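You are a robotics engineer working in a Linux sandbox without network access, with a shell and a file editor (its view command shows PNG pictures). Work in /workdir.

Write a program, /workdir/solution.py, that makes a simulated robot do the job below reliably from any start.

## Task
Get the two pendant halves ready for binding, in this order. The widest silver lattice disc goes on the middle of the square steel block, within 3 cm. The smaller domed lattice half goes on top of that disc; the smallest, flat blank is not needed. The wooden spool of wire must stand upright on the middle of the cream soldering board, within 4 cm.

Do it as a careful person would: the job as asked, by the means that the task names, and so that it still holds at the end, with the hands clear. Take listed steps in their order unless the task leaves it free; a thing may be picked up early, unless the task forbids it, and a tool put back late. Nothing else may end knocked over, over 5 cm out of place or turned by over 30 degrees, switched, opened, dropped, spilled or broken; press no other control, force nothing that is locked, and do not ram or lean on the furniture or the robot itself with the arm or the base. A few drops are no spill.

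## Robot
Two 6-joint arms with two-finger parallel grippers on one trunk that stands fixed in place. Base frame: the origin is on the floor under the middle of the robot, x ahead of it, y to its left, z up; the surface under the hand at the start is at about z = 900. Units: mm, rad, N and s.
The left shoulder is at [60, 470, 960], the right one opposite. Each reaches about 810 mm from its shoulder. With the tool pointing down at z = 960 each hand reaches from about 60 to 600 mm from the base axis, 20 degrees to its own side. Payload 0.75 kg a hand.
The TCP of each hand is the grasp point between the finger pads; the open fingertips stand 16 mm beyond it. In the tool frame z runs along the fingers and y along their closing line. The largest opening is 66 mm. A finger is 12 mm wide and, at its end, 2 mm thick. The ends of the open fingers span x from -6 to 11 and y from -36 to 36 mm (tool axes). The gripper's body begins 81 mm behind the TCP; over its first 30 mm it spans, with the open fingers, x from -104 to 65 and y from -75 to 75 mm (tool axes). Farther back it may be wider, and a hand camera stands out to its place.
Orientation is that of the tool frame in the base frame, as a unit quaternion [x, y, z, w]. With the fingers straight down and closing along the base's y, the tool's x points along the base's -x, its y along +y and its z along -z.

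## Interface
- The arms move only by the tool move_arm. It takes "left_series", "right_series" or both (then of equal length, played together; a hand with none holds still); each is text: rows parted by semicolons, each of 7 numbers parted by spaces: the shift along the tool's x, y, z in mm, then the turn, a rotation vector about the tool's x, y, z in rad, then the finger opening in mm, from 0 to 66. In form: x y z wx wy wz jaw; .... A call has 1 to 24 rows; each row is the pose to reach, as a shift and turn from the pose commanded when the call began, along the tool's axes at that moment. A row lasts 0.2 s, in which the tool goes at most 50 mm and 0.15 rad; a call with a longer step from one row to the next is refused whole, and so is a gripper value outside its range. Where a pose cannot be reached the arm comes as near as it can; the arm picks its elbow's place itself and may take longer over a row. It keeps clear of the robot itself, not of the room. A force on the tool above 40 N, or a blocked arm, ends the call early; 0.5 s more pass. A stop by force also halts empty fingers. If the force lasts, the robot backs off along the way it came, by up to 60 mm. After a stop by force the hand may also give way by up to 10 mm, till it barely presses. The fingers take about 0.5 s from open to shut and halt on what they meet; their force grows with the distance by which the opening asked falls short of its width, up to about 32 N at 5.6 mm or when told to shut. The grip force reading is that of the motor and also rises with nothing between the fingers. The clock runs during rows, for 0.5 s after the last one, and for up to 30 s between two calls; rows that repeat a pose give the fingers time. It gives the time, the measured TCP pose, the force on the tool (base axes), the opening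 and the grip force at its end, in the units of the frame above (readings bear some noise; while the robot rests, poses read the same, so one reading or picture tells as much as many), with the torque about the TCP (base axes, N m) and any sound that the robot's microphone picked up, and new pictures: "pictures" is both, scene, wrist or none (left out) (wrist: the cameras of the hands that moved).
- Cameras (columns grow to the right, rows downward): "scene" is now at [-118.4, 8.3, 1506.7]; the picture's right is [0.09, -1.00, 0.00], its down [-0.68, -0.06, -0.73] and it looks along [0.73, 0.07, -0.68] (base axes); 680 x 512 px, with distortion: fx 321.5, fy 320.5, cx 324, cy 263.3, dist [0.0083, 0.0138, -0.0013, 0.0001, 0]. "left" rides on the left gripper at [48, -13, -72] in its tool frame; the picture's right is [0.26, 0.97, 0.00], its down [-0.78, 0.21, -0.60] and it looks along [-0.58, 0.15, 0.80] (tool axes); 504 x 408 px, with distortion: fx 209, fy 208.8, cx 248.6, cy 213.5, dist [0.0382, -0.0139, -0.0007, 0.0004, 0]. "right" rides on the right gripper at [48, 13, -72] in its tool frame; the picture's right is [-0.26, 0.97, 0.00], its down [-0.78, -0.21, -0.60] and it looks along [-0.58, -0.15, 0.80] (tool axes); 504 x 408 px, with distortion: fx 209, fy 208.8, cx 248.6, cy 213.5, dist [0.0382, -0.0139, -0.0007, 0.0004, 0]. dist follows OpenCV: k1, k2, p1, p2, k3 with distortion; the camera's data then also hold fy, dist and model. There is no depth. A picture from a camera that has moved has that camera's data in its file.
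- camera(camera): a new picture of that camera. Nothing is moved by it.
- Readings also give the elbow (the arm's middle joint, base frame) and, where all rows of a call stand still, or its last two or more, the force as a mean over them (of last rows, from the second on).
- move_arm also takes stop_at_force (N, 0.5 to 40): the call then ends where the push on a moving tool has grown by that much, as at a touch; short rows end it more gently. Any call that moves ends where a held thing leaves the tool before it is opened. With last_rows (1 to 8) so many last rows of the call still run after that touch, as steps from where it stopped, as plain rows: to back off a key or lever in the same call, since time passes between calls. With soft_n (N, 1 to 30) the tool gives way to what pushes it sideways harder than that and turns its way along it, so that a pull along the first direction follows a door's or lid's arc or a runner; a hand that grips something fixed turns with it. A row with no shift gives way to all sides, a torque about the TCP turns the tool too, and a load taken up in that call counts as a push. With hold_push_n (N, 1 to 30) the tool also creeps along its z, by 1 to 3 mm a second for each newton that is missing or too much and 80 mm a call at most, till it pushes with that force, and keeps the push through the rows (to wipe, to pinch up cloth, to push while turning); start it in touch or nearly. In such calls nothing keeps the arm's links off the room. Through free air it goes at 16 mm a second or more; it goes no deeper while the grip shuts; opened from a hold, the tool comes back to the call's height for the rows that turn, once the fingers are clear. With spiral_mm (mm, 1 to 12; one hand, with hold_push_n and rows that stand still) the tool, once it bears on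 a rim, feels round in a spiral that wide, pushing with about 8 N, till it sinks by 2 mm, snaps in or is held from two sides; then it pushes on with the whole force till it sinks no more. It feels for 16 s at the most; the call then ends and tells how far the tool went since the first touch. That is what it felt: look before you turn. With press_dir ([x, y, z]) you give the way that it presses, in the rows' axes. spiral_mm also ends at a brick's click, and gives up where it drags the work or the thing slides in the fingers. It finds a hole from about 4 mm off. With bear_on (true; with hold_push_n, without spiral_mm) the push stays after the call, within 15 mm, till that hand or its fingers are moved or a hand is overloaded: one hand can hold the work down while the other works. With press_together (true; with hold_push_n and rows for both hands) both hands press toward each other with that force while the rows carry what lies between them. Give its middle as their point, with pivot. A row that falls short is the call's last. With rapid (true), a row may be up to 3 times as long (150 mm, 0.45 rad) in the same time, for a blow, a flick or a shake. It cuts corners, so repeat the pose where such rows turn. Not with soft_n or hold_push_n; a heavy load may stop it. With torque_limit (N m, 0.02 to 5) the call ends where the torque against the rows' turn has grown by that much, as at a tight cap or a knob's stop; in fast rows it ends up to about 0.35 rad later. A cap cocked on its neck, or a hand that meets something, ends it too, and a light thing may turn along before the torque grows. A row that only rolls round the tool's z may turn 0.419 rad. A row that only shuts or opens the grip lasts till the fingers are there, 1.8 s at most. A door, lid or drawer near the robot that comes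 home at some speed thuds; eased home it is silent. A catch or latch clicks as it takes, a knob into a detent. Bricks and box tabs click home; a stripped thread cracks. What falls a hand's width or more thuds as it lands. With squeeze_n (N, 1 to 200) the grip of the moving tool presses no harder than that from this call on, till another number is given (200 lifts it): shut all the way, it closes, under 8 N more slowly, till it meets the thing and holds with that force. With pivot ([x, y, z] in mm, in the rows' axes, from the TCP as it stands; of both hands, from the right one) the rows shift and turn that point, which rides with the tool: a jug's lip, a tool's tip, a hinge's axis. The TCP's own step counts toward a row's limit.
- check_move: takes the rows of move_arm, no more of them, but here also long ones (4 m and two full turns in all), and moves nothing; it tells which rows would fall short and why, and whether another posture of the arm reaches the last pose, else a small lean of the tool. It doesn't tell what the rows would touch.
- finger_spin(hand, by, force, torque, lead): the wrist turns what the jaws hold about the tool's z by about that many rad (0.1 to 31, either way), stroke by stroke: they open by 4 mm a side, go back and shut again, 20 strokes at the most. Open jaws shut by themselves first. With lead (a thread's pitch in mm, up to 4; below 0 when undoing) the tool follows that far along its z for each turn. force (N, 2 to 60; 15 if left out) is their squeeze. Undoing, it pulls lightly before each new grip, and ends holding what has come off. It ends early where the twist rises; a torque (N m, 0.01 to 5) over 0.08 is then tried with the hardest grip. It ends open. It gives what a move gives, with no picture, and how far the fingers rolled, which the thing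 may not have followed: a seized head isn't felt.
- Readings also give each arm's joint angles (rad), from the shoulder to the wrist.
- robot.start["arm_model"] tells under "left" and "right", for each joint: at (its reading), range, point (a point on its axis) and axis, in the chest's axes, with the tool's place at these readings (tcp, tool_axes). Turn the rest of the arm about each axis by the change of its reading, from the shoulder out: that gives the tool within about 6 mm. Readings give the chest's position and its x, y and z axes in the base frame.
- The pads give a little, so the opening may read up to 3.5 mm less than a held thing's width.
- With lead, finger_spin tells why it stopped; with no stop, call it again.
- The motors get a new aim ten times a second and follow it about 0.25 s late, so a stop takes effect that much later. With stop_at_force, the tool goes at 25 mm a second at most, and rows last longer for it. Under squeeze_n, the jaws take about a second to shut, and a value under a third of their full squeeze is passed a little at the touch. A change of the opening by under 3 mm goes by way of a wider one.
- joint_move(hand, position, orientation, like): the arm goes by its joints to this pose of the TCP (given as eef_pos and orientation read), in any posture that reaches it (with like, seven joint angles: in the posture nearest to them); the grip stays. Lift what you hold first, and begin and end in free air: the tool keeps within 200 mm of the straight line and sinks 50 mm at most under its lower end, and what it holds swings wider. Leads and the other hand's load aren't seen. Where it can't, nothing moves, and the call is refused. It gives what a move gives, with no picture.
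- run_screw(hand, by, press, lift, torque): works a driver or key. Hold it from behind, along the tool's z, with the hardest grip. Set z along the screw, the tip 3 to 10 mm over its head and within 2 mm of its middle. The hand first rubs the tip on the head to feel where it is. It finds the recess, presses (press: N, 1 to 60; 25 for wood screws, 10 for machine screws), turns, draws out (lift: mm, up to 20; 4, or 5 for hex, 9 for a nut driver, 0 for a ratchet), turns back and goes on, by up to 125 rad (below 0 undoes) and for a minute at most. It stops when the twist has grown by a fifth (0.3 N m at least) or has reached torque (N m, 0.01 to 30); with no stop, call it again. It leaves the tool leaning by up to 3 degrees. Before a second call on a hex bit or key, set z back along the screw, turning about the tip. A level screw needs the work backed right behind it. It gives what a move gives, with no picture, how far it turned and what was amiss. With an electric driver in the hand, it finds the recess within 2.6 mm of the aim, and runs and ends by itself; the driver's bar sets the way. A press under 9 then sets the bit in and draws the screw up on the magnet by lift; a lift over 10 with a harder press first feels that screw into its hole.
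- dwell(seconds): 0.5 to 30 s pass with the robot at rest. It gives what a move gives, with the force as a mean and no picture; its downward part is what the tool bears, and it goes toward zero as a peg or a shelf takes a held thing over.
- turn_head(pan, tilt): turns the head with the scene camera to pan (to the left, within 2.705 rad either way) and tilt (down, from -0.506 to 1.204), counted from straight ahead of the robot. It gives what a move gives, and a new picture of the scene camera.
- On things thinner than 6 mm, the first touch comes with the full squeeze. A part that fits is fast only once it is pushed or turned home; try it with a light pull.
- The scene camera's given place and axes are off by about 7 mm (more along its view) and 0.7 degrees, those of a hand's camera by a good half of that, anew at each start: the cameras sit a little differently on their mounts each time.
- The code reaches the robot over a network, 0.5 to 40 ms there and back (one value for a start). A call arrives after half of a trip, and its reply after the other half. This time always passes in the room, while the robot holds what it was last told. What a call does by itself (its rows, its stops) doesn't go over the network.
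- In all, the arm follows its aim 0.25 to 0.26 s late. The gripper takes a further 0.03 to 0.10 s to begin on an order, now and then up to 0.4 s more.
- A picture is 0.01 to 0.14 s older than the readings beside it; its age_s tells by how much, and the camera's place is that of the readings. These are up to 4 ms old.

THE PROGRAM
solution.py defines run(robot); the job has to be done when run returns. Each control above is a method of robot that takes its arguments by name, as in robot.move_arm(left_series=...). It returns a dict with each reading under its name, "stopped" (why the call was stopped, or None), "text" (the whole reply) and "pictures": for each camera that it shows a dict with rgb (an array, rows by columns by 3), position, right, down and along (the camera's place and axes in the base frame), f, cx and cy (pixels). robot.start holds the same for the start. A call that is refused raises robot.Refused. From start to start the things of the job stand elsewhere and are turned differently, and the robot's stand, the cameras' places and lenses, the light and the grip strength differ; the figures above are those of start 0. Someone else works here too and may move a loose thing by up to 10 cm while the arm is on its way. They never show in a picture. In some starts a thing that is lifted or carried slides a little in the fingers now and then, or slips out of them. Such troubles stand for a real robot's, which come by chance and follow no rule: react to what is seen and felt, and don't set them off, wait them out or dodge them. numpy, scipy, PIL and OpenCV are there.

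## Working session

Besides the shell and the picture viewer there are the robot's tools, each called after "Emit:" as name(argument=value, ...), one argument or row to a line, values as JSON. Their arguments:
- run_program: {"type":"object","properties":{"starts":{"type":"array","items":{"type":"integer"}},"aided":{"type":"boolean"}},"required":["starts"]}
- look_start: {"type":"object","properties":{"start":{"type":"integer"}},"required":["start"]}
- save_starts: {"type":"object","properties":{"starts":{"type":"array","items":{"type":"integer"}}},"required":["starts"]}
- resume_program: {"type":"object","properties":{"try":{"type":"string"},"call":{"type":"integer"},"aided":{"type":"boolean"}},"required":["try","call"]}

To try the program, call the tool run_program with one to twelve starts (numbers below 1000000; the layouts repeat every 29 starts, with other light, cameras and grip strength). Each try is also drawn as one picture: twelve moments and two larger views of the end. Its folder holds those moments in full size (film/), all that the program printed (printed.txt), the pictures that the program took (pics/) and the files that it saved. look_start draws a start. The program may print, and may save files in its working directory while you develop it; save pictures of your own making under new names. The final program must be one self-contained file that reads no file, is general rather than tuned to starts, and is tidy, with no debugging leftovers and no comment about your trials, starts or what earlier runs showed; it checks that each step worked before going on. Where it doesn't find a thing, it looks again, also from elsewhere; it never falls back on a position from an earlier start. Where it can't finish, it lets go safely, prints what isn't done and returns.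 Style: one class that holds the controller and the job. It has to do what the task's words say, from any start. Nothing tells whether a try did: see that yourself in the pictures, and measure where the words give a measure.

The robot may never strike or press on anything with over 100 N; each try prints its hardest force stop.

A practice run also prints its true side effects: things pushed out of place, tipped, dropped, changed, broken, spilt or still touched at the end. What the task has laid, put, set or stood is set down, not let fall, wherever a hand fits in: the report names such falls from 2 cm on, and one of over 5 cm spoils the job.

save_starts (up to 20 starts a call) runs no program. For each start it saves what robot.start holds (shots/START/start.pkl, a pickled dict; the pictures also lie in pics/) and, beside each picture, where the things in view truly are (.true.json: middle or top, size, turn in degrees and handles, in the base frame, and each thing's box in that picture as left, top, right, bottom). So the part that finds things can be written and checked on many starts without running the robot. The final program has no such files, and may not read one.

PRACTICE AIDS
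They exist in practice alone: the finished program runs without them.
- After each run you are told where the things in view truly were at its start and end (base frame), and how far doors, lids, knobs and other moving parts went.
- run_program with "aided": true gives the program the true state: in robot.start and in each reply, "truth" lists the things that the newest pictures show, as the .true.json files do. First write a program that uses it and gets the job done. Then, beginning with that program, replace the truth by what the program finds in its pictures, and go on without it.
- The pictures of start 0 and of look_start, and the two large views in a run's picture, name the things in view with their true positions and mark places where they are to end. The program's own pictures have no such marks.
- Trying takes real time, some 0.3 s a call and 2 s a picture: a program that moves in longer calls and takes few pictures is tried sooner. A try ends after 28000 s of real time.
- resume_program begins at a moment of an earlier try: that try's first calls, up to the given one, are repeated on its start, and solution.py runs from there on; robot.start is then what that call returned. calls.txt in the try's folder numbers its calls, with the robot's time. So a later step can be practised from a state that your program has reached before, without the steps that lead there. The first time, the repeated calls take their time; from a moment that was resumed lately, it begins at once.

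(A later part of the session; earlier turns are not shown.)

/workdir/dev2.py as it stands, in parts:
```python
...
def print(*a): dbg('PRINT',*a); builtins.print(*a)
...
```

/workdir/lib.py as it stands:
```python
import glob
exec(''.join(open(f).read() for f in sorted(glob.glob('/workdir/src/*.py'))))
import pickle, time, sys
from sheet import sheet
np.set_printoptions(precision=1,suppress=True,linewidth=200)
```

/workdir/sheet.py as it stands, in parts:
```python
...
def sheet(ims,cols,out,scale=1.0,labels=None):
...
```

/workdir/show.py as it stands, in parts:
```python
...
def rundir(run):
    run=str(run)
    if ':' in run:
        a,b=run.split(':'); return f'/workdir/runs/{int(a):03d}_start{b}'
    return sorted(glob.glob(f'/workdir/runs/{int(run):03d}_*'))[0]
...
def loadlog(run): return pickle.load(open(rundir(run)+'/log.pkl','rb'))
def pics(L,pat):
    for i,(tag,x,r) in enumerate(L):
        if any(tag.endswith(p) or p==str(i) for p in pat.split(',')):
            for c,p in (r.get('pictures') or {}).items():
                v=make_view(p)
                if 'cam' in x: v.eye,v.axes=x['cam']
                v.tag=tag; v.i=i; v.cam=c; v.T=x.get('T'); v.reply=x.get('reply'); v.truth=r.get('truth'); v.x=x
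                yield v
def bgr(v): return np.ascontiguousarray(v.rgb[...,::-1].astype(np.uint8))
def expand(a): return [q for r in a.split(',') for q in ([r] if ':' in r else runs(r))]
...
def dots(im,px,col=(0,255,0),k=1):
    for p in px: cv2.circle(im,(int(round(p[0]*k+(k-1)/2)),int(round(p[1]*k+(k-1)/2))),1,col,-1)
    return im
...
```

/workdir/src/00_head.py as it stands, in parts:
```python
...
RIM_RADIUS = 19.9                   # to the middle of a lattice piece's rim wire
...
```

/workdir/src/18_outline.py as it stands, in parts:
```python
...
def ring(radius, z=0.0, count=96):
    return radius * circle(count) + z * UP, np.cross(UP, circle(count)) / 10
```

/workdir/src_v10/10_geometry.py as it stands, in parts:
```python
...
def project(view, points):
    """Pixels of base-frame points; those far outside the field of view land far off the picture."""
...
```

Emit:
run_program(
  starts=[100,101,102,103,104,105,106,107,108,109,110,111],
)

```text
start 100: the program ran to its end; ended at 151 s after 105 calls; force stops 0; side effects: none; picture: runs/014_start100/film.png
truly, at the start (base frame, mm): part-formed pendant half middle [250.0, 157.0, 902.0], turned -26.0 degrees; steel bench block top [498.0, 144.0, 920.0], turned 156.0 degrees; finished pendant half middle [326.0, 108.0, 904.0], turned -44.0 degrees; binding wire spool middle [564.0, -65.0, 925.0], turned -145.0 degrees; soldering board top [342.0, -76.0, 914.0], turned 78.0 degrees; soldering board middle [342.0, -76.0, 907.0], turned 80.0 degrees; steel bench block middle [498.0, 144.0, 910.0], turned 162.0 degrees; silver ring middle [481.0, -263.0, 906.0], turned -90.0 degrees; silver ring middle [473.0, -287.0, 906.0], turned -90.0 degrees; silver ring middle [505.0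, -263.0, 906.0], turned -90.0 degrees; parts dish middle [493.0, -280.0, 909.0], turned -90.0 degrees; silver ring middle [493.0, -301.0, 906.0], turned -90.0 degrees; silver ring middle [513.0, -286.0, 906.0], turned -90.0 degrees; hand file middle [568.0, -275.0, 911.0], turned -86.0 degrees; medium doming die middle [560.0, 320.0, 926.0], turned -90.0 degrees; pendant blank middle [503.0, -390.0, 901.0], turned -90.0 degrees
truly, at the end (base frame, mm): part-formed pendant half middle [500.0, 144.0, 922.0], turned -8.0 degrees; steel bench block top [498.0, 144.0, 920.0], turned 156.0 degrees; finished pendant half middle [500.0, 144.0, 926.0], turned -28.0 degrees; binding wire spool middle [343.0, -66.0, 939.0], turned -132.0 degrees; soldering board top [342.0, -76.0, 914.0], turned 78.0 degrees; gas knob middle [498.0, -510.0, 1056.0], turned to 0.0 degrees (shut 0.0, open 90.0); nail brush middle [512.0, -750.0, 917.0], turned -90.0 degrees; spark button middle [489.0, -484.0, 1025.0], slid to -0.0 (shut 0.0, open 5.0); smallest ball punch middle [560.0, 724.0, 950.0], turned -90.0 degrees; butane torch middle [504.0, -526.0, 972.0], turned -70.0 degrees; slim ball punch middle [560.0, 672.0, 951.0], turned -90.0 degrees; smaller ball punch middle [560.0, 620.0, 952.0], turned -90.0 degrees; small ball punch middle [560.0, 568.0, 953.0], turned -90.0 degrees; punch rack middle [560.0, 620.0, 920.0], turned -90.0 degrees; medium ball punch middle [560.0, 516.0, 955.0], turned -90.0 degrees
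truly, parts that move: gas knob turns from 0 (shut) to 90 (open) degrees: 0 at the start, 0 to 0 on the way, 0 at the end; spark button slides from 0 (shut) to 5 (open) mm: -0 at the start, -0 to -0 on the way, -0 at the end; chain-nose pliers handle turns from 0 (shut) to 28 (open) degrees: 0 at the start, 0 to 0 on the way, 0 at the end
The disc is 1 mm from the middle of the block.
The dome is 2 mm from the middle of the block.
The spool is 10 mm from the middle of the board.
The job is done.

start 101: the program ran to its end; ended at 188 s after 133 calls; force stops 0; side effects: none; picture: runs/014_start101/film.png
truly, at the start (base frame, mm): part-formed pendant half middle [377.0, 261.0, 902.0], turned 94.0 degrees; steel bench block top [564.0, 154.0, 920.0], turned 52.0 degrees; finished pendant half middle [329.0, 98.0, 904.0], turned 117.0 degrees; binding wire spool middle [653.0, 47.0, 925.0], turned -167.0 degrees; soldering board top [364.0, -38.0, 914.0], turned -6.0 degrees; soldering board middle [364.0, -38.0, 907.0], turned -4.0 degrees; steel bench block middle [564.0, 154.0, 910.0], turned 58.0 degrees; medium doming die middle [560.0, 420.0, 926.0], turned -90.0 degrees; silver ring middle [543.0, -198.0, 906.0], turned -90.0 degrees; silver ring middle [535.0, -222.0, 906.0], turned -90.0 degrees; parts dish middle [555.0, -215.0, 909.0], turned -90.0 degrees; silver ring middle [567.0, -198.0, 906.0], turned -90.0 degrees; silver ring middle [555.0, -236.0, 906.0], turned -90.0 degrees; silver ring middle [575.0, -222.0, 906.0], turned -90.0 degrees; hand file middle [630.0, -210.0, 911.0], turned -86.0 degrees; blued steel bar middle [736.0, 258.0, 907.0], turned 89.0 degrees
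truly, at the end (base frame, mm): part-formed pendant half middle [568.0, 153.0, 922.0], turned 93.0 degrees; steel bench block top [564.0, 155.0, 920.0], turned 52.0 degrees; finished pendant half middle [569.0, 154.0, 926.0], turned 137.0 degrees; binding wire spool middle [360.0, -52.0, 939.0], turned 158.0 degrees; soldering board top [364.0, -38.0, 914.0], turned -6.0 degrees; nail brush middle [512.0, -650.0, 917.0], turned -90.0 degrees; smaller ball punch middle [560.0, 720.0, 952.0], turned -90.0 degrees; small ball punch middle [560.0, 668.0, 953.0], turned -90.0 degrees; slim ball punch middle [560.0, 772.0, 951.0], turned -90.0 degrees; medium ball punch middle [560.0, 616.0, 955.0], turned -90.0 degrees; smallest ball punch middle [560.0, 824.0, 950.0], turned -90.0 degrees; punch rack middle [560.0, 720.0, 920.0], turned -90.0 degrees; gas knob middle [560.0, -445.0, 1056.0], turned to 0.0 degrees (shut 0.0, open 90.0)
truly, parts that move: gas knob turns from 0 (shut) to 90 (open) degrees: 0 at the start, 0 to 0 on the way, 0 at the end; spark button slides from 0 (shut) to 5 (open) mm: -0 at the start, -0 to -0 on the way, -0 at the end; chain-nose pliers handle turns from 0 (shut) to 28 (open) degrees: 0 at the start, 0 to 0 on the way, 0 at the end
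Trouble: the disc is no longer under the hand.
The disc is 3 mm from the middle of the block.
The dome is 4 mm from the middle of the block.
The spool is 14 mm from the middle of the board.
The job is done.

start 102: the program ran to its end; ended at 170 s after 121 calls; force stops 0; side effects: none; picture: runs/014_start102/film.png
truly, at the start (base frame, mm): part-formed pendant half middle [439.0, 279.0, 902.0], turned -126.0 degrees; steel bench block top [545.0, 157.0, 920.0], turned -47.0 degrees; finished pendant half middle [406.0, 69.0, 904.0], turned 99.0 degrees; binding wire spool middle [548.0, 25.0, 925.0], turned 34.0 degrees; soldering board top [345.0, -55.0, 914.0], turned -173.0 degrees; soldering board middle [345.0, -55.0, 907.0], turned -171.0 degrees; steel bench block middle [545.0, 157.0, 910.0], turned -41.0 degrees; medium doming die middle [610.0, 320.0, 926.0], turned -90.0 degrees; silver ring middle [550.0, -263.0, 906.0], turned -90.0 degrees; silver ring middle [574.0, -263.0, 906.0], turned -90.0 degrees; parts dish middle [562.0, -280.0, 909.0], turned -90.0 degrees; medium ball punch middle [610.0, 516.0, 955.0], turned -90.0 degrees; silver ring middle [582.0, -287.0, 906.0], turned -90.0 degrees; hand file middle [637.0, -275.0, 911.0], turned -86.0 degrees; small ball punch middle [610.0, 568.0, 953.0], turned -90.0 degrees
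truly, at the end (base frame, mm): part-formed pendant half middle [549.0, 155.0, 922.0], turned -143.0 degrees; steel bench block top [545.0, 157.0, 920.0], turned -47.0 degrees; finished pendant half middle [550.0, 155.0, 926.0], turned 114.0 degrees; binding wire spool middle [348.0, -64.0, 939.0], turned 15.0 degrees; soldering board top [345.0, -55.0, 914.0], turned -173.0 degrees; nail brush middle [562.0, -750.0, 917.0], turned -90.0 degrees; gas knob middle [567.0, -510.0, 1056.0], turned to 0.0 degrees (shut 0.0, open 90.0); smallest ball punch middle [610.0, 724.0, 950.0], turned -90.0 degrees; slim ball punch middle [610.0, 672.0, 951.0], turned -90.0 degrees; spark button middle [558.0, -485.0, 1025.0], slid to -0.0 (shut 0.0, open 5.0); smaller ball punch middle [610.0, 620.0, 952.0], turned -90.0 degrees; butane torch middle [573.0, -526.0, 972.0], turned -70.0 degrees; small ball punch middle [610.0, 568.0, 953.0], turned -90.0 degrees
truly, parts that move: gas knob turns from 0 (shut) to 90 (open) degrees: 0 at the start, 0 to 0 on the way, 0 at the end; spark button slides from 0 (shut) to 5 (open) mm: -0 at the start, -0 to -0 on the way, -0 at the end; chain-nose pliers handle turns from 0 (shut) to 28 (open) degrees: 0 at the start, 0 to 0 on the way, 0 at the end
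Trouble: the disc is no longer under the hand.
The disc is 3 mm from the middle of the block.
The dome is 10 mm from the middle of the block.
The spool is 9 mm from the middle of the board.
The job is done.

start 103: the program ran to its end; ended at 177 s after 123 calls; force stops 0; side effects: none; picture: runs/014_start103/film.png
truly, at the start (base frame, mm): part-formed pendant half middle [326.0, 295.0, 902.0], turned 72.0 degrees; steel bench block top [561.0, 208.0, 920.0], turned -96.0 degrees; finished pendant half middle [376.0, 28.0, 904.0], turned 162.0 degrees; binding wire spool middle [682.0, 85.0, 925.0], turned -36.0 degrees; soldering board top [385.0, -93.0, 914.0], turned -8.0 degrees; soldering board middle [385.0, -93.0, 907.0], turned -6.0 degrees; steel bench block middle [561.0, 208.0, 910.0], turned -90.0 degrees; medium doming die middle [560.0, 320.0, 926.0], turned -90.0 degrees; silver ring middle [543.0, -173.0, 906.0], turned -90.0 degrees; silver ring middle [535.0, -197.0, 906.0], turned -90.0 degrees; parts dish middle [555.0, -190.0, 909.0], turned -90.0 degrees; silver ring middle [567.0, -173.0, 906.0], turned -90.0 degrees; silver ring middle [555.0, -211.0, 906.0], turned -90.0 degrees; silver ring middle [575.0, -197.0, 906.0], turned -90.0 degrees; hand file middle [630.0, -185.0, 911.0], turned -86.0 degrees; pendant blank middle [565.0, -300.0, 901.0], turned -90.0 degrees
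truly, at the end (base frame, mm): part-formed pendant half middle [560.0, 208.0, 922.0], turned 72.0 degrees; steel bench block top [561.0, 208.0, 920.0], turned -96.0 degrees; finished pendant half middle [560.0, 208.0, 926.0], turned -174.0 degrees; binding wire spool middle [388.0, -104.0, 939.0], turned -64.0 degrees; soldering board top [385.0, -93.0, 914.0], turned -8.0 degrees; nail brush middle [512.0, -750.0, 917.0], turned -90.0 degrees; smallest ball punch middle [560.0, 724.0, 950.0], turned -90.0 degrees; slim ball punch middle [560.0, 672.0, 951.0], turned -90.0 degrees; smaller ball punch middle [560.0, 620.0, 952.0], turned -90.0 degrees; small ball punch middle [560.0, 568.0, 953.0], turned -90.0 degrees; punch rack middle [560.0, 620.0, 920.0], turned -90.0 degrees; medium ball punch middle [560.0, 516.0, 955.0], turned -90.0 degrees
truly, parts that move: gas knob turns from 0 (shut) to 90 (open) degrees: 0 at the start, 0 to 0 on the way, 0 at the end; chain-nose pliers handle turns from 0 (shut) to 28 (open) degrees: 0 at the start, 0 to 0 on the way, 0 at the end; spark button slides from 0 (shut) to 5 (open) mm: -0 at the start, -0 to -0 on the way, -0 at the end
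Trouble: the disc is no longer under the hand.
The disc is 1 mm from the middle of the block.
The dome is 4 mm from the middle of the block.
The spool is 11 mm from the middle of the board.
The job is done.

start 104: the program ran to its end; ended at 159 s after 108 calls; force stops 0; side effects: none; picture: runs/014_start104/film.png
truly, at the start (base frame, mm): part-formed pendant half middle [436.0, 149.0, 902.0], turned -59.0 degrees; steel bench block top [559.0, 1.0, 920.0], turned -52.0 degrees; finished pendant half middle [289.0, -74.0, 904.0], turned 160.0 degrees; binding wire spool middle [621.0, -184.0, 925.0], turned -137.0 degrees; soldering board top [301.0, -270.0, 914.0], turned -96.0 degrees; soldering board middle [301.0, -270.0, 907.0], turned -94.0 degrees; silver ring middle [493.0, -363.0, 906.0], turned -90.0 degrees; silver ring middle [517.0, -363.0, 906.0], turned -90.0 degrees; parts dish middle [505.0, -380.0, 909.0], turned -90.0 degrees; steel bench block middle [559.0, 1.0, 910.0], turned -46.0 degrees; medium doming die middle [560.0, 220.0, 926.0], turned -90.0 degrees; silver ring middle [525.0, -386.0, 906.0], turned -90.0 degrees; hand file middle [580.0, -375.0, 911.0], turned -86.0 degrees; pendant blank middle [515.0, -490.0, 901.0], turned -90.0 degrees; spark button middle [501.0, -584.0, 1025.0], slid to -0.0 (shut 0.0, open 5.0)
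truly, at the end (base frame, mm): part-formed pendant half middle [561.0, -1.0, 922.0], turned -58.0 degrees; steel bench block top [559.0, 1.0, 920.0], turned -52.0 degrees; finished pendant half middle [561.0, -2.0, 926.0], turned -165.0 degrees; binding wire spool middle [306.0, -264.0, 939.0], turned -128.0 degrees; soldering board top [301.0, -270.0, 914.0], turned -96.0 degrees; gas knob middle [510.0, -610.0, 1056.0], turned to 0.0 degrees (shut 0.0, open 90.0); spark button middle [501.0, -584.0, 1025.0], slid to -0.0 (shut 0.0, open 5.0); butane torch middle [516.0, -626.0, 972.0], turned -70.0 degrees; nail brush middle [512.0, -850.0, 917.0], turned -90.0 degrees; smallest ball punch middle [560.0, 624.0, 950.0], turned -90.0 degrees; slim ball punch middle [560.0, 572.0, 951.0], turned -90.0 degrees; smaller ball punch middle [560.0, 520.0, 952.0], turned -90.0 degrees; pendant blank middle [515.0, -490.0, 901.0], turned -90.0 degrees
truly, parts that move: spark button slides from 0 (shut) to 5 (open) mm: -0 at the start, -0 to -0 on the way, -0 at the end; gas knob turns from 0 (shut) to 90 (open) degrees: 0 at the start, 0 to 0 on the way, 0 at the end; chain-nose pliers handle turns from 0 (shut) to 28 (open) degrees: 0 at the start, 0 to 0 on the way, 0 at the end
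The disc is 4 mm from the middle of the block.
The dome is 9 mm from the middle of the block.
The spool is 8 mm from the middle of the board.
The job is done.

start 105: the program ran to its end; ended at 170 s after 114 calls; force stops 0; side effects: none; picture: runs/014_start105/film.png
truly, at the start (base frame, mm): part-formed pendant half middle [411.0, 43.0, 902.0], turned -28.0 degrees; steel bench block top [574.0, 145.0, 920.0], turned 145.0 degrees; finished pendant half middle [343.0, 33.0, 904.0], turned 70.0 degrees; binding wire spool middle [537.0, -53.0, 925.0], turned 113.0 degrees; soldering board top [369.0, -197.0, 914.0], turned -148.0 degrees; soldering board middle [369.0, -197.0, 907.0], turned -146.0 degrees; steel bench block middle [574.0, 145.0, 910.0], turned 151.0 degrees; medium doming die middle [560.0, 270.0, 926.0], turned -90.0 degrees; parts dish middle [555.0, -360.0, 909.0], turned -90.0 degrees
truly, at the end (base frame, mm): part-formed pendant half middle [574.0, 144.0, 922.0], turned -45.0 degrees; steel bench block top [574.0, 145.0, 920.0], turned 145.0 degrees; finished pendant half middle [574.0, 142.0, 926.0], turned 91.0 degrees; binding wire spool middle [371.0, -195.0, 939.0], turned 118.0 degrees; soldering board top [369.0, -197.0, 914.0], turned -148.0 degrees; nail brush middle [512.0, -800.0, 917.0], turned -90.0 degrees; gas knob middle [560.0, -590.0, 1056.0], turned to 0.0 degrees (shut 0.0, open 90.0); spark button middle [551.0, -565.0, 1025.0], slid to -0.0 (shut 0.0, open 5.0); smallest ball punch middle [560.0, 674.0, 950.0], turned -90.0 degrees; slim ball punch middle [560.0, 622.0, 951.0], turned -90.0 degrees; butane torch middle [566.0, -606.0, 972.0], turned -70.0 degrees; smaller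 ball punch middle [560.0, 570.0, 952.0], turned -90.0 degrees; punch rack middle [560.0, 570.0, 920.0], turned -90.0 degrees; small ball punch middle [560.0, 518.0, 953.0], turned -90.0 degrees
truly, parts that move: gas knob turns from 0 (shut) to 90 (open) degrees: 0 at the start, 0 to 0 on the way, 0 at the end; spark button slides from 0 (shut) to 5 (open) mm: -0 at the start, -0 to -0 on the way, -0 at the end; chain-nose pliers handle turns from 0 (shut) to 28 (open) degrees: 0 at the start, 0 to 0 on the way, 0 at the end
Trouble: looking for the disc at [334.  40.] showed dome.
The disc is 1 mm from the middle of the block.
The dome is 9 mm from the middle of the block.
The spool is 3 mm from the middle of the board.
The job is done.

start 106: the program ran to its end; ended at 226 s after 156 calls; force stops 0; side effects: none; picture: runs/014_start106/film.png
truly, at the start (base frame, mm): part-formed pendant half middle [247.0, 268.0, 902.0], turned -86.0 degrees; steel bench block top [494.0, 85.0, 920.0], turned -135.0 degrees; finished pendant half middle [264.0, 21.0, 904.0], turned 146.0 degrees; binding wire spool middle [562.0, -27.0, 925.0], turned -177.0 degrees; soldering board top [333.0, -158.0, 914.0], turned -103.0 degrees; soldering board middle [333.0, -158.0, 907.0], turned -101.0 degrees; steel bench block middle [494.0, 85.0, 910.0], turned -129.0 degrees; medium doming die middle [560.0, 270.0, 926.0], turned -90.0 degrees; silver ring middle [448.0, -313.0, 906.0], turned -90.0 degrees; silver ring middle [472.0, -313.0, 906.0], turned -90.0 degrees; silver ring middle [440.0, -337.0, 906.0], turned -90.0 degrees; parts dish middle [460.0, -330.0, 909.0], turned -90.0 degrees; hand file middle [535.0, -325.0, 911.0],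 turned -86.0 degrees; silver ring middle [480.0, -336.0, 906.0], turned -90.0 degrees; silver ring middle [460.0, -351.0, 906.0], turned -90.0 degrees; medium ball punch middle [560.0, 466.0, 955.0], turned -90.0 degrees
truly, at the end (base frame, mm): part-formed pendant half middle [496.0, 80.0, 922.0], turned -74.0 degrees; steel bench block top [494.0, 85.0, 920.0], turned -135.0 degrees; finished pendant half middle [497.0, 78.0, 926.0], turned 153.0 degrees; binding wire spool middle [333.0, -146.0, 939.0], turned -171.0 degrees; soldering board top [333.0, -158.0, 914.0], turned -103.0 degrees; gas knob middle [465.0, -560.0, 1056.0], turned to 0.0 degrees (shut 0.0, open 90.0); spark button middle [456.0, -534.0, 1025.0], slid to -0.0 (shut 0.0, open 5.0); butane torch middle [471.0, -576.0, 972.0], turned -70.0 degrees; nail brush middle [512.0, -800.0, 917.0], turned -90.0 degrees; smallest ball punch middle [560.0, 674.0, 950.0], turned -90.0 degrees; slim ball punch middle [560.0, 622.0, 951.0], turned -90.0 degrees; smaller ball punch middle [560.0, 570.0, 952.0], turned -90.0 degrees; punch rack middle [560.0, 570.0, 920.0], turned -90.0 degrees; small ball punch middle [560.0, 518.0, 953.0], turned -90.0 degrees; burnt ring middle [565.0, -580.0, 902.0], turned -60.0 degrees; pendant blank middle [470.0, -440.0, 901.0], turned -90.0 degrees
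truly, parts that move: gas knob turns from 0 (shut) to 90 (open) degrees: 0 at the start, 0 to 0 on the way, 0 at the end; spark button slides from 0 (shut) to 5 (open) mm: -0 at the start, -0 to -0 on the way, -0 at the end; chain-nose pliers handle turns from 0 (shut) to 28 (open) degrees: 0 at the start, 0 to 0 on the way, 0 at the end
The disc is 7 mm from the middle of the block.
Trouble: the dome is no longer under the hand.
Trouble: the disc does not show on the block.
The dome is 10 mm from the middle of the block.
The spool is 11 mm from the middle of the board.
The job is done.

start 107: the program ran to its end; ended at 152 s after 113 calls; force stops 0; side effects: none; picture: runs/014_start107/film.png
truly, at the start (base frame, mm): part-formed pendant half middle [416.0, 237.0, 902.0], turned 22.0 degrees; steel bench block top [535.0, 240.0, 920.0], turned 90.0 degrees; finished pendant half middle [403.0, 308.0, 904.0], turned 49.0 degrees; binding wire spool middle [637.0, 205.0, 925.0], turned 12.0 degrees; soldering board top [441.0, 12.0, 914.0], turned -156.0 degrees; gas knob middle [560.0, -409.0, 1056.0], turned to 0.0 degrees (shut 0.0, open 90.0); spark button middle [551.0, -383.0, 1025.0], slid to -0.0 (shut 0.0, open 5.0); steel bench block middle [535.0, 240.0, 910.0], turned 96.0 degrees; medium doming die middle [560.0, 370.0, 926.0], turned -90.0 degrees; butane torch middle [566.0, -425.0, 972.0], turned -70.0 degrees; medium ball punch middle [560.0, 566.0, 955.0], turned -90.0 degrees; soldering board middle [441.0, 12.0, 907.0], turned -154.0 degrees; nail brush middle [512.0, -700.0, 917.0], turned -90.0 degrees; small ball punch middle [560.0, 618.0, 953.0], turned -90.0 degrees; pendant blank middle [565.0, -289.0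, 901.0], turned -90.0 degrees; smaller ball punch middle [560.0, 670.0, 952.0], turned -90.0 degrees
truly, at the end (base frame, mm): part-formed pendant half middle [538.0, 239.0, 922.0], turned 24.0 degrees; steel bench block top [535.0, 240.0, 920.0], turned 90.0 degrees; finished pendant half middle [539.0, 235.0, 927.0], turned 46.0 degrees; binding wire spool middle [449.0, 2.0, 939.0], turned -9.0 degrees; soldering board top [441.0, 12.0, 914.0], turned -156.0 degrees; nail brush middle [512.0, -700.0, 917.0], turned -90.0 degrees; slim ball punch middle [560.0, 722.0, 951.0], turned -90.0 degrees; smaller ball punch middle [560.0, 670.0, 952.0], turned -90.0 degrees; smallest ball punch middle [560.0, 774.0, 950.0], turned -90.0 degrees; small ball punch middle [560.0, 618.0, 953.0], turned -90.0 degrees; punch rack middle [560.0, 670.0, 920.0], turned -90.0 degrees; medium ball punch middle [560.0, 566.0, 955.0], turned -90.0 degrees
truly, parts that move: gas knob turns from 0 (shut) to 90 (open) degrees: 0 at the start, 0 to 0 on the way, 0 at the end; spark button slides from 0 (shut) to 5 (open) mm: -0 at the start, -0 to -0 on the way, -0 at the end; chain-nose pliers handle turns from 0 (shut) to 28 (open) degrees: 0 at the start, 0 to 0 on the way, 0 at the end
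The disc is 2 mm from the middle of the block.
The dome is 9 mm from the middle of the block.
The spool is 12 mm from the middle of the board.
The job is done.

start 108: the program ran to its end; ended at 360 s after 257 calls; force stops 0; side effects: pendant tipped; picture: runs/014_start108/film.png
truly, at the start (base frame, mm): part-formed pendant half middle [266.0, 319.0, 902.0], turned -103.0 degrees; steel bench block top [567.0, 184.0, 920.0], turned -175.0 degrees; finished pendant half middle [280.0, 185.0, 904.0], turned 132.0 degrees; binding wire spool middle [495.0, 13.0, 925.0], turned 117.0 degrees; soldering board top [313.0, -8.0, 914.0], turned 41.0 degrees; gas knob middle [560.0, -453.0, 1056.0], turned to 0.0 degrees (shut 0.0, open 90.0); spark button middle [551.0, -427.0, 1025.0], slid to -0.0 (shut 0.0, open 5.0); medium doming die middle [560.0, 320.0, 926.0], turned -90.0 degrees; steel bench block middle [567.0, 184.0, 910.0], turned -169.0 degrees; butane torch middle [566.0, -469.0, 972.0], turned -70.0 degrees; soldering board middle [313.0, -8.0, 907.0], turned 43.0 degrees; medium ball punch middle [560.0, 516.0, 955.0], turned -90.0 degrees; pendant blank middle [565.0, -333.0, 901.0], turned -90.0 degrees; small ball punch middle [560.0, 568.0, 953.0], turned -90.0 degrees; silver ring middle [535.0, -230.0, 906.0], turned -90.0 degrees; nail brush middle [512.0, -750.0, 917.0], turned -90.0 degrees
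truly, at the end (base frame, mm): part-formed pendant half middle [568.0, 184.0, 922.0], turned 5.0 degrees; steel bench block top [567.0, 184.0, 920.0], turned -175.0 degrees; finished pendant half middle [568.0, 184.0, 929.0], turned 153.0 degrees; binding wire spool middle [319.0, -18.0, 939.0], turned 103.0 degrees; soldering board top [313.0, -8.0, 914.0], turned 41.0 degrees; nail brush middle [512.0, -750.0, 917.0], turned -90.0 degrees; smallest ball punch middle [560.0, 724.0, 950.0], turned -90.0 degrees; slim ball punch middle [560.0, 672.0, 951.0], turned -90.0 degrees; smaller ball punch middle [560.0, 620.0, 952.0], turned -90.0 degrees; small ball punch middle [560.0, 568.0, 953.0], turned -90.0 degrees; punch rack middle [560.0, 620.0, 920.0], turned -90.0 degrees; medium ball punch middle [560.0, 516.0, 955.0], turned -90.0 degrees; gas knob middle [560.0, -453.0, 1056.0], turned to 0.0 degrees (shut 0.0, open 90.0)
truly, parts that move: gas knob turns from 0 (shut) to 90 (open) degrees: 0 at the start, 0 to 0 on the way, 0 at the end; spark button slides from 0 (shut) to 5 (open) mm: -0 at the start, -0 to -0 on the way, -0 at the end; chain-nose pliers handle turns from 0 (shut) to 28 (open) degrees: 0 at the start, 0 to 0 on the way, 0 at the end
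Trouble: stopped in row 24 (left hand): the held thing left the tool; the commanded pose is now the measured one.
Trouble: stopped in row 8 (left hand): the held thing left the tool; the commanded pose is now the measured one.
Trouble: the fingers, 0 mm apart, do not hold the disc.
Trouble: the fingers, 0 mm apart, do not hold the disc.
Trouble: the fingers, 0 mm apart, do not hold the disc.
Trouble: the fingers, 0 mm apart, do not hold the disc.
The disc is 2 mm from the middle of the block.
The dome is 7 mm from the middle of the block.
The spool is 13 mm from the middle of the board.
The job is done.

start 109: the program ran to its end; ended at 157 s after 113 calls; force stops 0; side effects: none; picture: runs/014_start109/film.png
truly, at the start (base frame, mm): part-formed pendant half middle [451.0, 202.0, 902.0], turned 8.0 degrees; steel bench block top [606.0, 137.0, 920.0], turned -9.0 degrees; finished pendant half middle [310.0, 96.0, 904.0], turned 4.0 degrees; binding wire spool middle [594.0, -2.0, 925.0], turned 33.0 degrees; soldering board top [380.0, -243.0, 914.0], turned 47.0 degrees; soldering board middle [380.0, -243.0, 907.0], turned 49.0 degrees; steel bench block middle [606.0, 137.0, 910.0], turned -3.0 degrees; medium doming die middle [610.0, 320.0, 926.0], turned -90.0 degrees; silver ring middle [593.0, -299.0, 906.0], turned -90.0 degrees; silver ring middle [585.0, -323.0, 906.0], turned -90.0 degrees; parts dish middle [605.0, -316.0, 909.0], turned -90.0 degrees; silver ring middle [617.0, -299.0, 906.0], turned -90.0 degrees
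truly, at the end (base frame, mm): part-formed pendant half middle [610.0, 135.0, 922.0], turned 20.0 degrees; steel bench block top [606.0, 137.0, 920.0], turned -9.0 degrees; finished pendant half middle [609.0, 134.0, 926.0], turned 27.0 degrees; binding wire spool middle [389.0, -228.0, 939.0], turned 26.0 degrees; soldering board top [380.0, -243.0, 914.0], turned 46.0 degrees; nail brush middle [562.0, -750.0, 917.0], turned -90.0 degrees; smallest ball punch middle [610.0, 724.0, 950.0], turned -90.0 degrees; slim ball punch middle [610.0, 672.0, 951.0], turned -90.0 degrees; smaller ball punch middle [610.0, 620.0, 952.0], turned -90.0 degrees; gas knob middle [610.0, -546.0, 1056.0], turned to 0.0 degrees (shut 0.0, open 90.0); spark button middle [601.0, -520.0, 1025.0], slid to -0.0 (shut 0.0, open 5.0)
truly, parts that move: gas knob turns from 0 (shut) to 90 (open) degrees: 0 at the start, 0 to 0 on the way, 0 at the end; spark button slides from 0 (shut) to 5 (open) mm: -0 at the start, -0 to -0 on the way, -0 at the end; chain-nose pliers handle turns from 0 (shut) to 28 (open) degrees: 0 at the start, 0 to 0 on the way, 0 at the end
The disc is 3 mm from the middle of the block.
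The dome is 6 mm from the middle of the block.
The spool is 17 mm from the middle of the board.
The job is done.

start 110: the program ran to its end; ended at 222 s after 158 calls; force stops 5, the hardest at 40 N; side effects: none; picture: runs/014_start110/film.png
truly, at the start (base frame, mm): part-formed pendant half middle [335.0, 153.0, 902.0], turned -178.0 degrees; steel bench block top [563.0, 192.0, 920.0], turned -14.0 degrees; finished pendant half middle [379.0, 62.0, 904.0], turned -80.0 degrees; binding wire spool middle [628.0, -28.0, 925.0], turned 42.0 degrees; soldering board top [352.0, -102.0, 914.0], turned -16.0 degrees; soldering board middle [352.0, -102.0, 907.0], turned -14.0 degrees; steel bench block middle [563.0, 192.0, 910.0], turned -8.0 degrees; medium doming die middle [560.0, 320.0, 926.0], turned -90.0 degrees; silver ring middle [578.0, -263.0, 906.0], turned -90.0 degrees; silver ring middle [570.0, -287.0, 906.0], turned -90.0 degrees; parts dish middle [590.0, -280.0, 909.0], turned -90.0 degrees; silver ring middle [602.0, -263.0, 906.0], turned -90.0 degrees; silver ring middle [590.0, -301.0, 906.0], turned -90.0 degrees; silver ring middle [610.0, -286.0, 906.0], turned -90.0 degrees
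truly, at the end (base frame, mm): part-formed pendant half middle [563.0, 190.0, 922.0], turned -158.0 degrees; steel bench block top [563.0, 192.0, 920.0], turned -14.0 degrees; finished pendant half middle [566.0, 190.0, 926.0], turned -59.0 degrees; binding wire spool middle [357.0, -89.0, 939.0], turned 59.0 degrees; soldering board top [352.0, -102.0, 914.0], turned -16.0 degrees; nail brush middle [512.0, -750.0, 917.0], turned -90.0 degrees; smallest ball punch middle [560.0, 724.0, 950.0], turned -90.0 degrees; slim ball punch middle [560.0, 672.0, 951.0], turned -90.0 degrees; smaller ball punch middle [560.0, 620.0, 952.0], turned -90.0 degrees; small ball punch middle [560.0, 568.0, 953.0], turned -90.0 degrees; punch rack middle [560.0, 620.0, 920.0], turned -90.0 degrees; medium ball punch middle [560.0, 516.0, 955.0], turned -90.0 degrees; gas knob middle [595.0, -510.0, 1056.0], turned to 0.0 degrees (shut 0.0, open 90.0)
truly, parts that move: gas knob turns from 0 (shut) to 90 (open) degrees: 0 at the start, 0 to 0 on the way, 0 at the end; chain-nose pliers handle turns from 0 (shut) to 28 (open) degrees: 0 at the start, 0 to 0 on the way, 0 at the end; spark button slides from 0 (shut) to 5 (open) mm: -0 at the start, -0 to -0 on the way, -0 at the end
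The disc is 3 mm from the middle of the block.
The dome is 9 mm from the middle of the block.
Trouble: stopped in row 3 (right hand): the force on the tool passed its limit at 40 N (the readings are from after the stop); the commanded pose is now the measured one.
Trouble: stopped in row 5 (right hand): the force on the tool passed its limit at 40 N (the readings are from after the stop); the commanded pose is now the measured one.
The spool is 13 mm from the middle of the board.
The job is done.

start 111: the program ran to its end; ended at 179 s after 126 calls; force stops 0; side effects: none; picture: runs/014_start111/film.png
truly, at the start (base frame, mm): part-formed pendant half middle [411.0, 320.0, 902.0], turned 68.0 degrees; steel bench block top [566.0, 192.0, 920.0], turned 122.0 degrees; finished pendant half middle [302.0, 168.0, 904.0], turned 26.0 degrees; binding wire spool middle [497.0, 1.0, 925.0], turned 162.0 degrees; soldering board top [319.0, 25.0, 914.0], turned 25.0 degrees; soldering board middle [319.0, 25.0, 907.0], turned 27.0 degrees; medium doming die middle [560.0, 370.0, 926.0], turned -90.0 degrees; steel bench block middle [566.0, 192.0, 910.0], turned 128.0 degrees; silver ring middle [485.0, -213.0, 906.0], turned -90.0 degrees; silver ring middle [477.0, -237.0, 906.0], turned -90.0 degrees; silver ring middle [509.0, -213.0, 906.0], turned -90.0 degrees; parts dish middle [497.0, -230.0, 909.0], turned -90.0 degrees; medium ball punch middle [560.0, 566.0, 955.0], turned -90.0 degrees; silver ring middle [497.0, -251.0, 906.0], turned -90.0 degrees; silver ring middle [517.0, -236.0, 906.0], turned -90.0 degrees; hand file middle [572.0, -225.0, 911.0], turned -86.0 degrees
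truly, at the end (base frame, mm): part-formed pendant half middle [569.0, 191.0, 922.0], turned 56.0 degrees; steel bench block top [566.0, 192.0, 920.0], turned 122.0 degrees; finished pendant half middle [568.0, 186.0, 927.0], turned 45.0 degrees; binding wire spool middle [328.0, 12.0, 939.0], turned 149.0 degrees; soldering board top [319.0, 25.0, 914.0], turned 25.0 degrees; nail brush middle [512.0, -700.0, 917.0], turned -90.0 degrees; slim ball punch middle [560.0, 722.0, 951.0], turned -90.0 degrees; gas knob middle [502.0, -460.0, 1056.0], turned to 0.0 degrees (shut 0.0, open 90.0); smaller ball punch middle [560.0, 670.0, 952.0], turned -90.0 degrees; smallest ball punch middle [560.0, 774.0, 950.0], turned -90.0 degrees; small ball punch middle [560.0, 618.0, 953.0], turned -90.0 degrees; spark button middle [493.0, -434.0, 1025.0], slid to -0.0 (shut 0.0, open 5.0); punch rack middle [560.0, 670.0, 920.0], turned -90.0 degrees; medium ball punch middle [560.0, 566.0, 955.0], turned -90.0 degrees; butane torch middle [508.0, -476.0, 972.0], turned -70.0 degrees
truly, parts that move: gas knob turns from 0 (shut) to 90 (open) degrees: 0 at the start, 0 to 0 on the way, 0 at the end; spark button slides from 0 (shut) to 5 (open) mm: -0 at the start, -0 to -0 on the way, -0 at the end; chain-nose pliers handle turns from 0 (shut) to 28 (open) degrees: 0 at the start, 0 to 0 on the way, 0 at the end
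Trouble: looking for the disc at [410. 336.] showed nothing.
The disc is 3 mm from the middle of the block.
The dome is 11 mm from the middle of the block.
The spool is 15 mm from the middle of the board.
The job is done.
```

```bash
cd /workdir; grep -e PRINT -e grasp -e "carry" -e bowl -e "hover" runs/014_start108/debug.txt | grep -v plan_carry | sed 's/  */ /g; s/\/follow//; s/\.[0-9]\([], ]\)/\1/g' | cut -c1-90 | head -34; grep "find_rim" runs/014_start108/debug.txt | sed 's/  */ /g; s/score.*//' | head -12; echo; grep -B8 -e "force" runs/014_start110/debug.txt | grep -v -e picture -e park| sed 's/  */ /g; s/\/follow//; s/\.[0-9]\([], ]\)/\1/g' | cut -c1-110; grep "plan_grip spool" runs/014_start110/debug.txt; grep -B3 "does not show" runs/014_start106/debug.txt | cut -c1-120
```

```text
 * bowl_depth 3.25 0.93
 16 grasp/set_jaw l [266 322 899] F [0, -0, 7] 39.4
 17 carry/reach l [265 321 921] F [1, -0, -11] 39.5
 18 sight_goal/carry l [495 221 938. ] F [6, -3, 1] 15.8
PRINT Trouble: stopped in row 24 (left hand): the held thing left the tool; the commanded 
 * bowl_depth -3.25 0.91
 35 grasp/set_jaw l [464 207. 897] F [-7, 4, 1] 39.2
 36 carry/reach l [462 208 942. ] F [-1, 1, -10] 39.2
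 37 sight_goal/carry l [509 208 935] F [14, -7, 2] 2.4
PRINT Trouble: stopped in row 8 (left hand): the held thing left the tool; the commanded p
 * bowl_depth -3.25 0.92
 55 grasp/set_jaw l [475 205 902] F [0, -1, 8] 0.1
PRINT Trouble: the fingers, 0 mm apart, do not hold the disc.
 * bowl_depth -3 0.91
 75 grasp/set_jaw l [476 201 901] F [-4, 1, 3] 0.0
PRINT Trouble: the fingers, 0 mm apart, do not hold the disc.
 * bowl_depth -3 0.91
 95 grasp/set_jaw l [472 198 900] F [-2, 0, 6] 0.0
PRINT Trouble: the fingers, 0 mm apart, do not hold the disc.
 * bowl_depth -3.25 0.91
 115 grasp/set_jaw l [466. 205 901. ] F [3, -1, 7] 0.0
PRINT Trouble: the fingers, 0 mm apart, do not hold the disc.
 * bowl_depth -3 0.91
 136 grasp/set_jaw l [457 212 897] F [3, -2, 5] 39.2
 137 carry/reach l [456. 213 943] F [-1, -0, -10] 39.2
 138 carry/reach l [459 213. 946] F [-13, 9, -3] 39.2
 139 carry/reach l [458 212 940] F [0, -0, 3] 39.2
 140 sight_goal/carry l [539 210 943] F [-7, 4, 2] 39.2
 142 hover/reach l [564 184 946. ] F [-18, 11, -5] 39.2
 143 hover/reach l [567 183 944] F [-19, 10, -5] 39.2
 144 hover/reach l [568 185 944] F [-19, 10, -4] 39.2
PRINT The disc is 2 mm from the middle of the block.
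 * bowl_depth 7 0.90
 180 grasp/set_jaw l [282 188 900] F [-0, -0, 6] 40.1
 * find_rim [265. 323.2 903.3] tilt [0.4 1. ] seen 0.91 
 * find_rim [266.6 322.8 902.8] tilt [0.6 1.4] seen 0.94 
 * find_rim [266.9 322.4 903.4] tilt [0.6 1.5] seen 0.93 
 * find_rim [463.9 208.2 900.5] tilt [1.6 0.6] seen 0.89 
 * find_rim [464.5 207.4 900.1] tilt [0.6 1. ] seen 0.91 
 * find_rim [465.2 207.1 900.3] tilt [0.6 1.1] seen 0.86 
 * find_rim [473.5 206.9 899.9] tilt [1.5 0.1] seen 0.91 
 * find_rim [474.5 206.4 900.3] tilt [0.8 0.8] seen 0.91 
 * find_rim [475. 206.3 900.6] tilt [0.7 0.8] seen 0.90 
 * find_rim [471.6 204.4 900. ] tilt [1.5 0.3] seen 0.89 
 * find_rim [472.1 203.5 899.8] tilt [0.6 1. ] seen 0.92 
 * find_rim [472.7 203.2 899.8] tilt [0.5 1.1] seen 0.89 

 * find_spool [624 -34 892] tilt [1 0] seen 0.90 score 2.37
 78 examine_spool r [599 -53. 957] F [-16, -11, -1] 65.9
 * find_spool [630. -35 895] tilt [2 2. ] seen 0.76 score 2.30
 80 surround_spool/reach r [616 -50 946] F [-26, -16, -5] 65.9
 81 surround_spool/reach r [635 -31 917] F [-29, -21, -4] 65.9
 82 surround_spool/reach r [636 -32. 920] F [-16, -12, -4] 65.9
 83 surround_spool/reach r [636 -32 927] F [-28, -20, -5] 65.9
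PRINT Trouble: stopped in row 3 (right hand): the force on the tool passed its limit at 40 N (the readings are
--
 91 examine_spool r [601 -54. 956] F [-19, -13, -1] 65.9
 * find_spool [629 -35 895] tilt [2 2] seen 0.80 score 2.29
 93 surround_spool/reach r [616 -52 945] F [-27, -17, -4] 65.9
 94 surround_spool/reach r [636 -33 918] F [-30, -21, -5] 65.9
 95 surround_spool/reach r [636 -31 918] F [19, 12, 0] 65.9
 96 grasp/set_jaw r [636 -30 918] F [-15, -10, -3] 36.2
 97 grasp/set_jaw r [635 -31 923] F [-15, -10, -3] 31.6
PRINT Trouble: stopped in row 5 (right hand): the force on the tool passed its limit at 40 N (the readings are
   * plan_grip spool right cost - lean 0.75 head 0.69 0.95
   * plan_grip spool right cost - lean 0.75 head 0.69 0.95
   * plan_grip spool right cost - lean 0.75 head 0.69 0.95
  67 hover/reach/follow l [492.6  86.2 959.5] F [-15.2, 12.7, -4.9] 39.4
  68 picture
   * find_rim [493.   81.5 919.9] tilt [-2.7  1.1] seen 0.36 score 0.00
PRINT Trouble: the disc does not show on the block.
```

```bash
cd /workdir && cat > t36.py <<'EOF'
from show import *
import re
ims=[];lab=[];A=[]
for r in expand('8,9,11,12,13,14'):
    txt=open(rundir(r)+'/debug.txt').read().split('\n')
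    for a,l in enumerate(txt):
        m=re.search(r'find_rim \[(.*?)\] tilt \[(.*?)\] seen (\S+)',l)
        if m and any('hover' in q for q in txt[a-4:a]) and not any('examine' in q or 'confirm' in q for q in txt[a-4:a]):
            n=int(txt[a-1].split()[0]); A.append((float(m[3]),r,n,np.array(m[1].split(),float)))
A.sort(key=lambda a:a[0]); print([a[0] for a in A])
for s,r,n,c in A[:8]:
    v=next(pics(loadlog(r),str(n))); im=bgr(v); dots(im,project(v,c+ring(RIM_RADIUS,0,24)[0])); ims.append(im[40:300,110:400]); lab.append(f'{r} {s}')
sheet(ims,4,'v/a.png',1.0,labels=lab)
EOF
python3 t36.py; grep read_scene runs/014_start110/debug.txt | cut -c1-50 | head -4
```

```text
[0.07, 0.16, 0.36, 0.43, 0.45, 0.45, 0.46, 0.46, 0.46, 0.47, 0.48, 0.49, 0.49, 0.5, 0.5, 0.5, 0.5, 0.5, 0.5, 0.51, 0.51, 0.51, 0.52, 0.52, 0.53, 0.53, 0.53, 0.53, 0.53, 0.53, 0.54, 0.54, 0.54, 0.54, 0.55, 0.55, 0.55, 0.55, 0.55, 0.56, 0.57, 0.57, 0.57, 0.57, 0.57, 0.58, 0.59, 0.59, 0.61, 0.64, 0.64, 0.64, 0.66, 0.66, 0.67, 0.67, 0.67, 0.68, 0.71, 0.75, 0.75, 0.77]
   * read_scene S[580 -40 900]+-2.5 S[ 602 -244  9
   * read_scene S[582 -40 900]+-2.4 S[ 602 -244  9
   * read_scene S[580 -40 900]+-2.4 S[ 602 -244  9
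   * read_scene S[580 -40 900]+-2.4 S[ 602 -244  9
```

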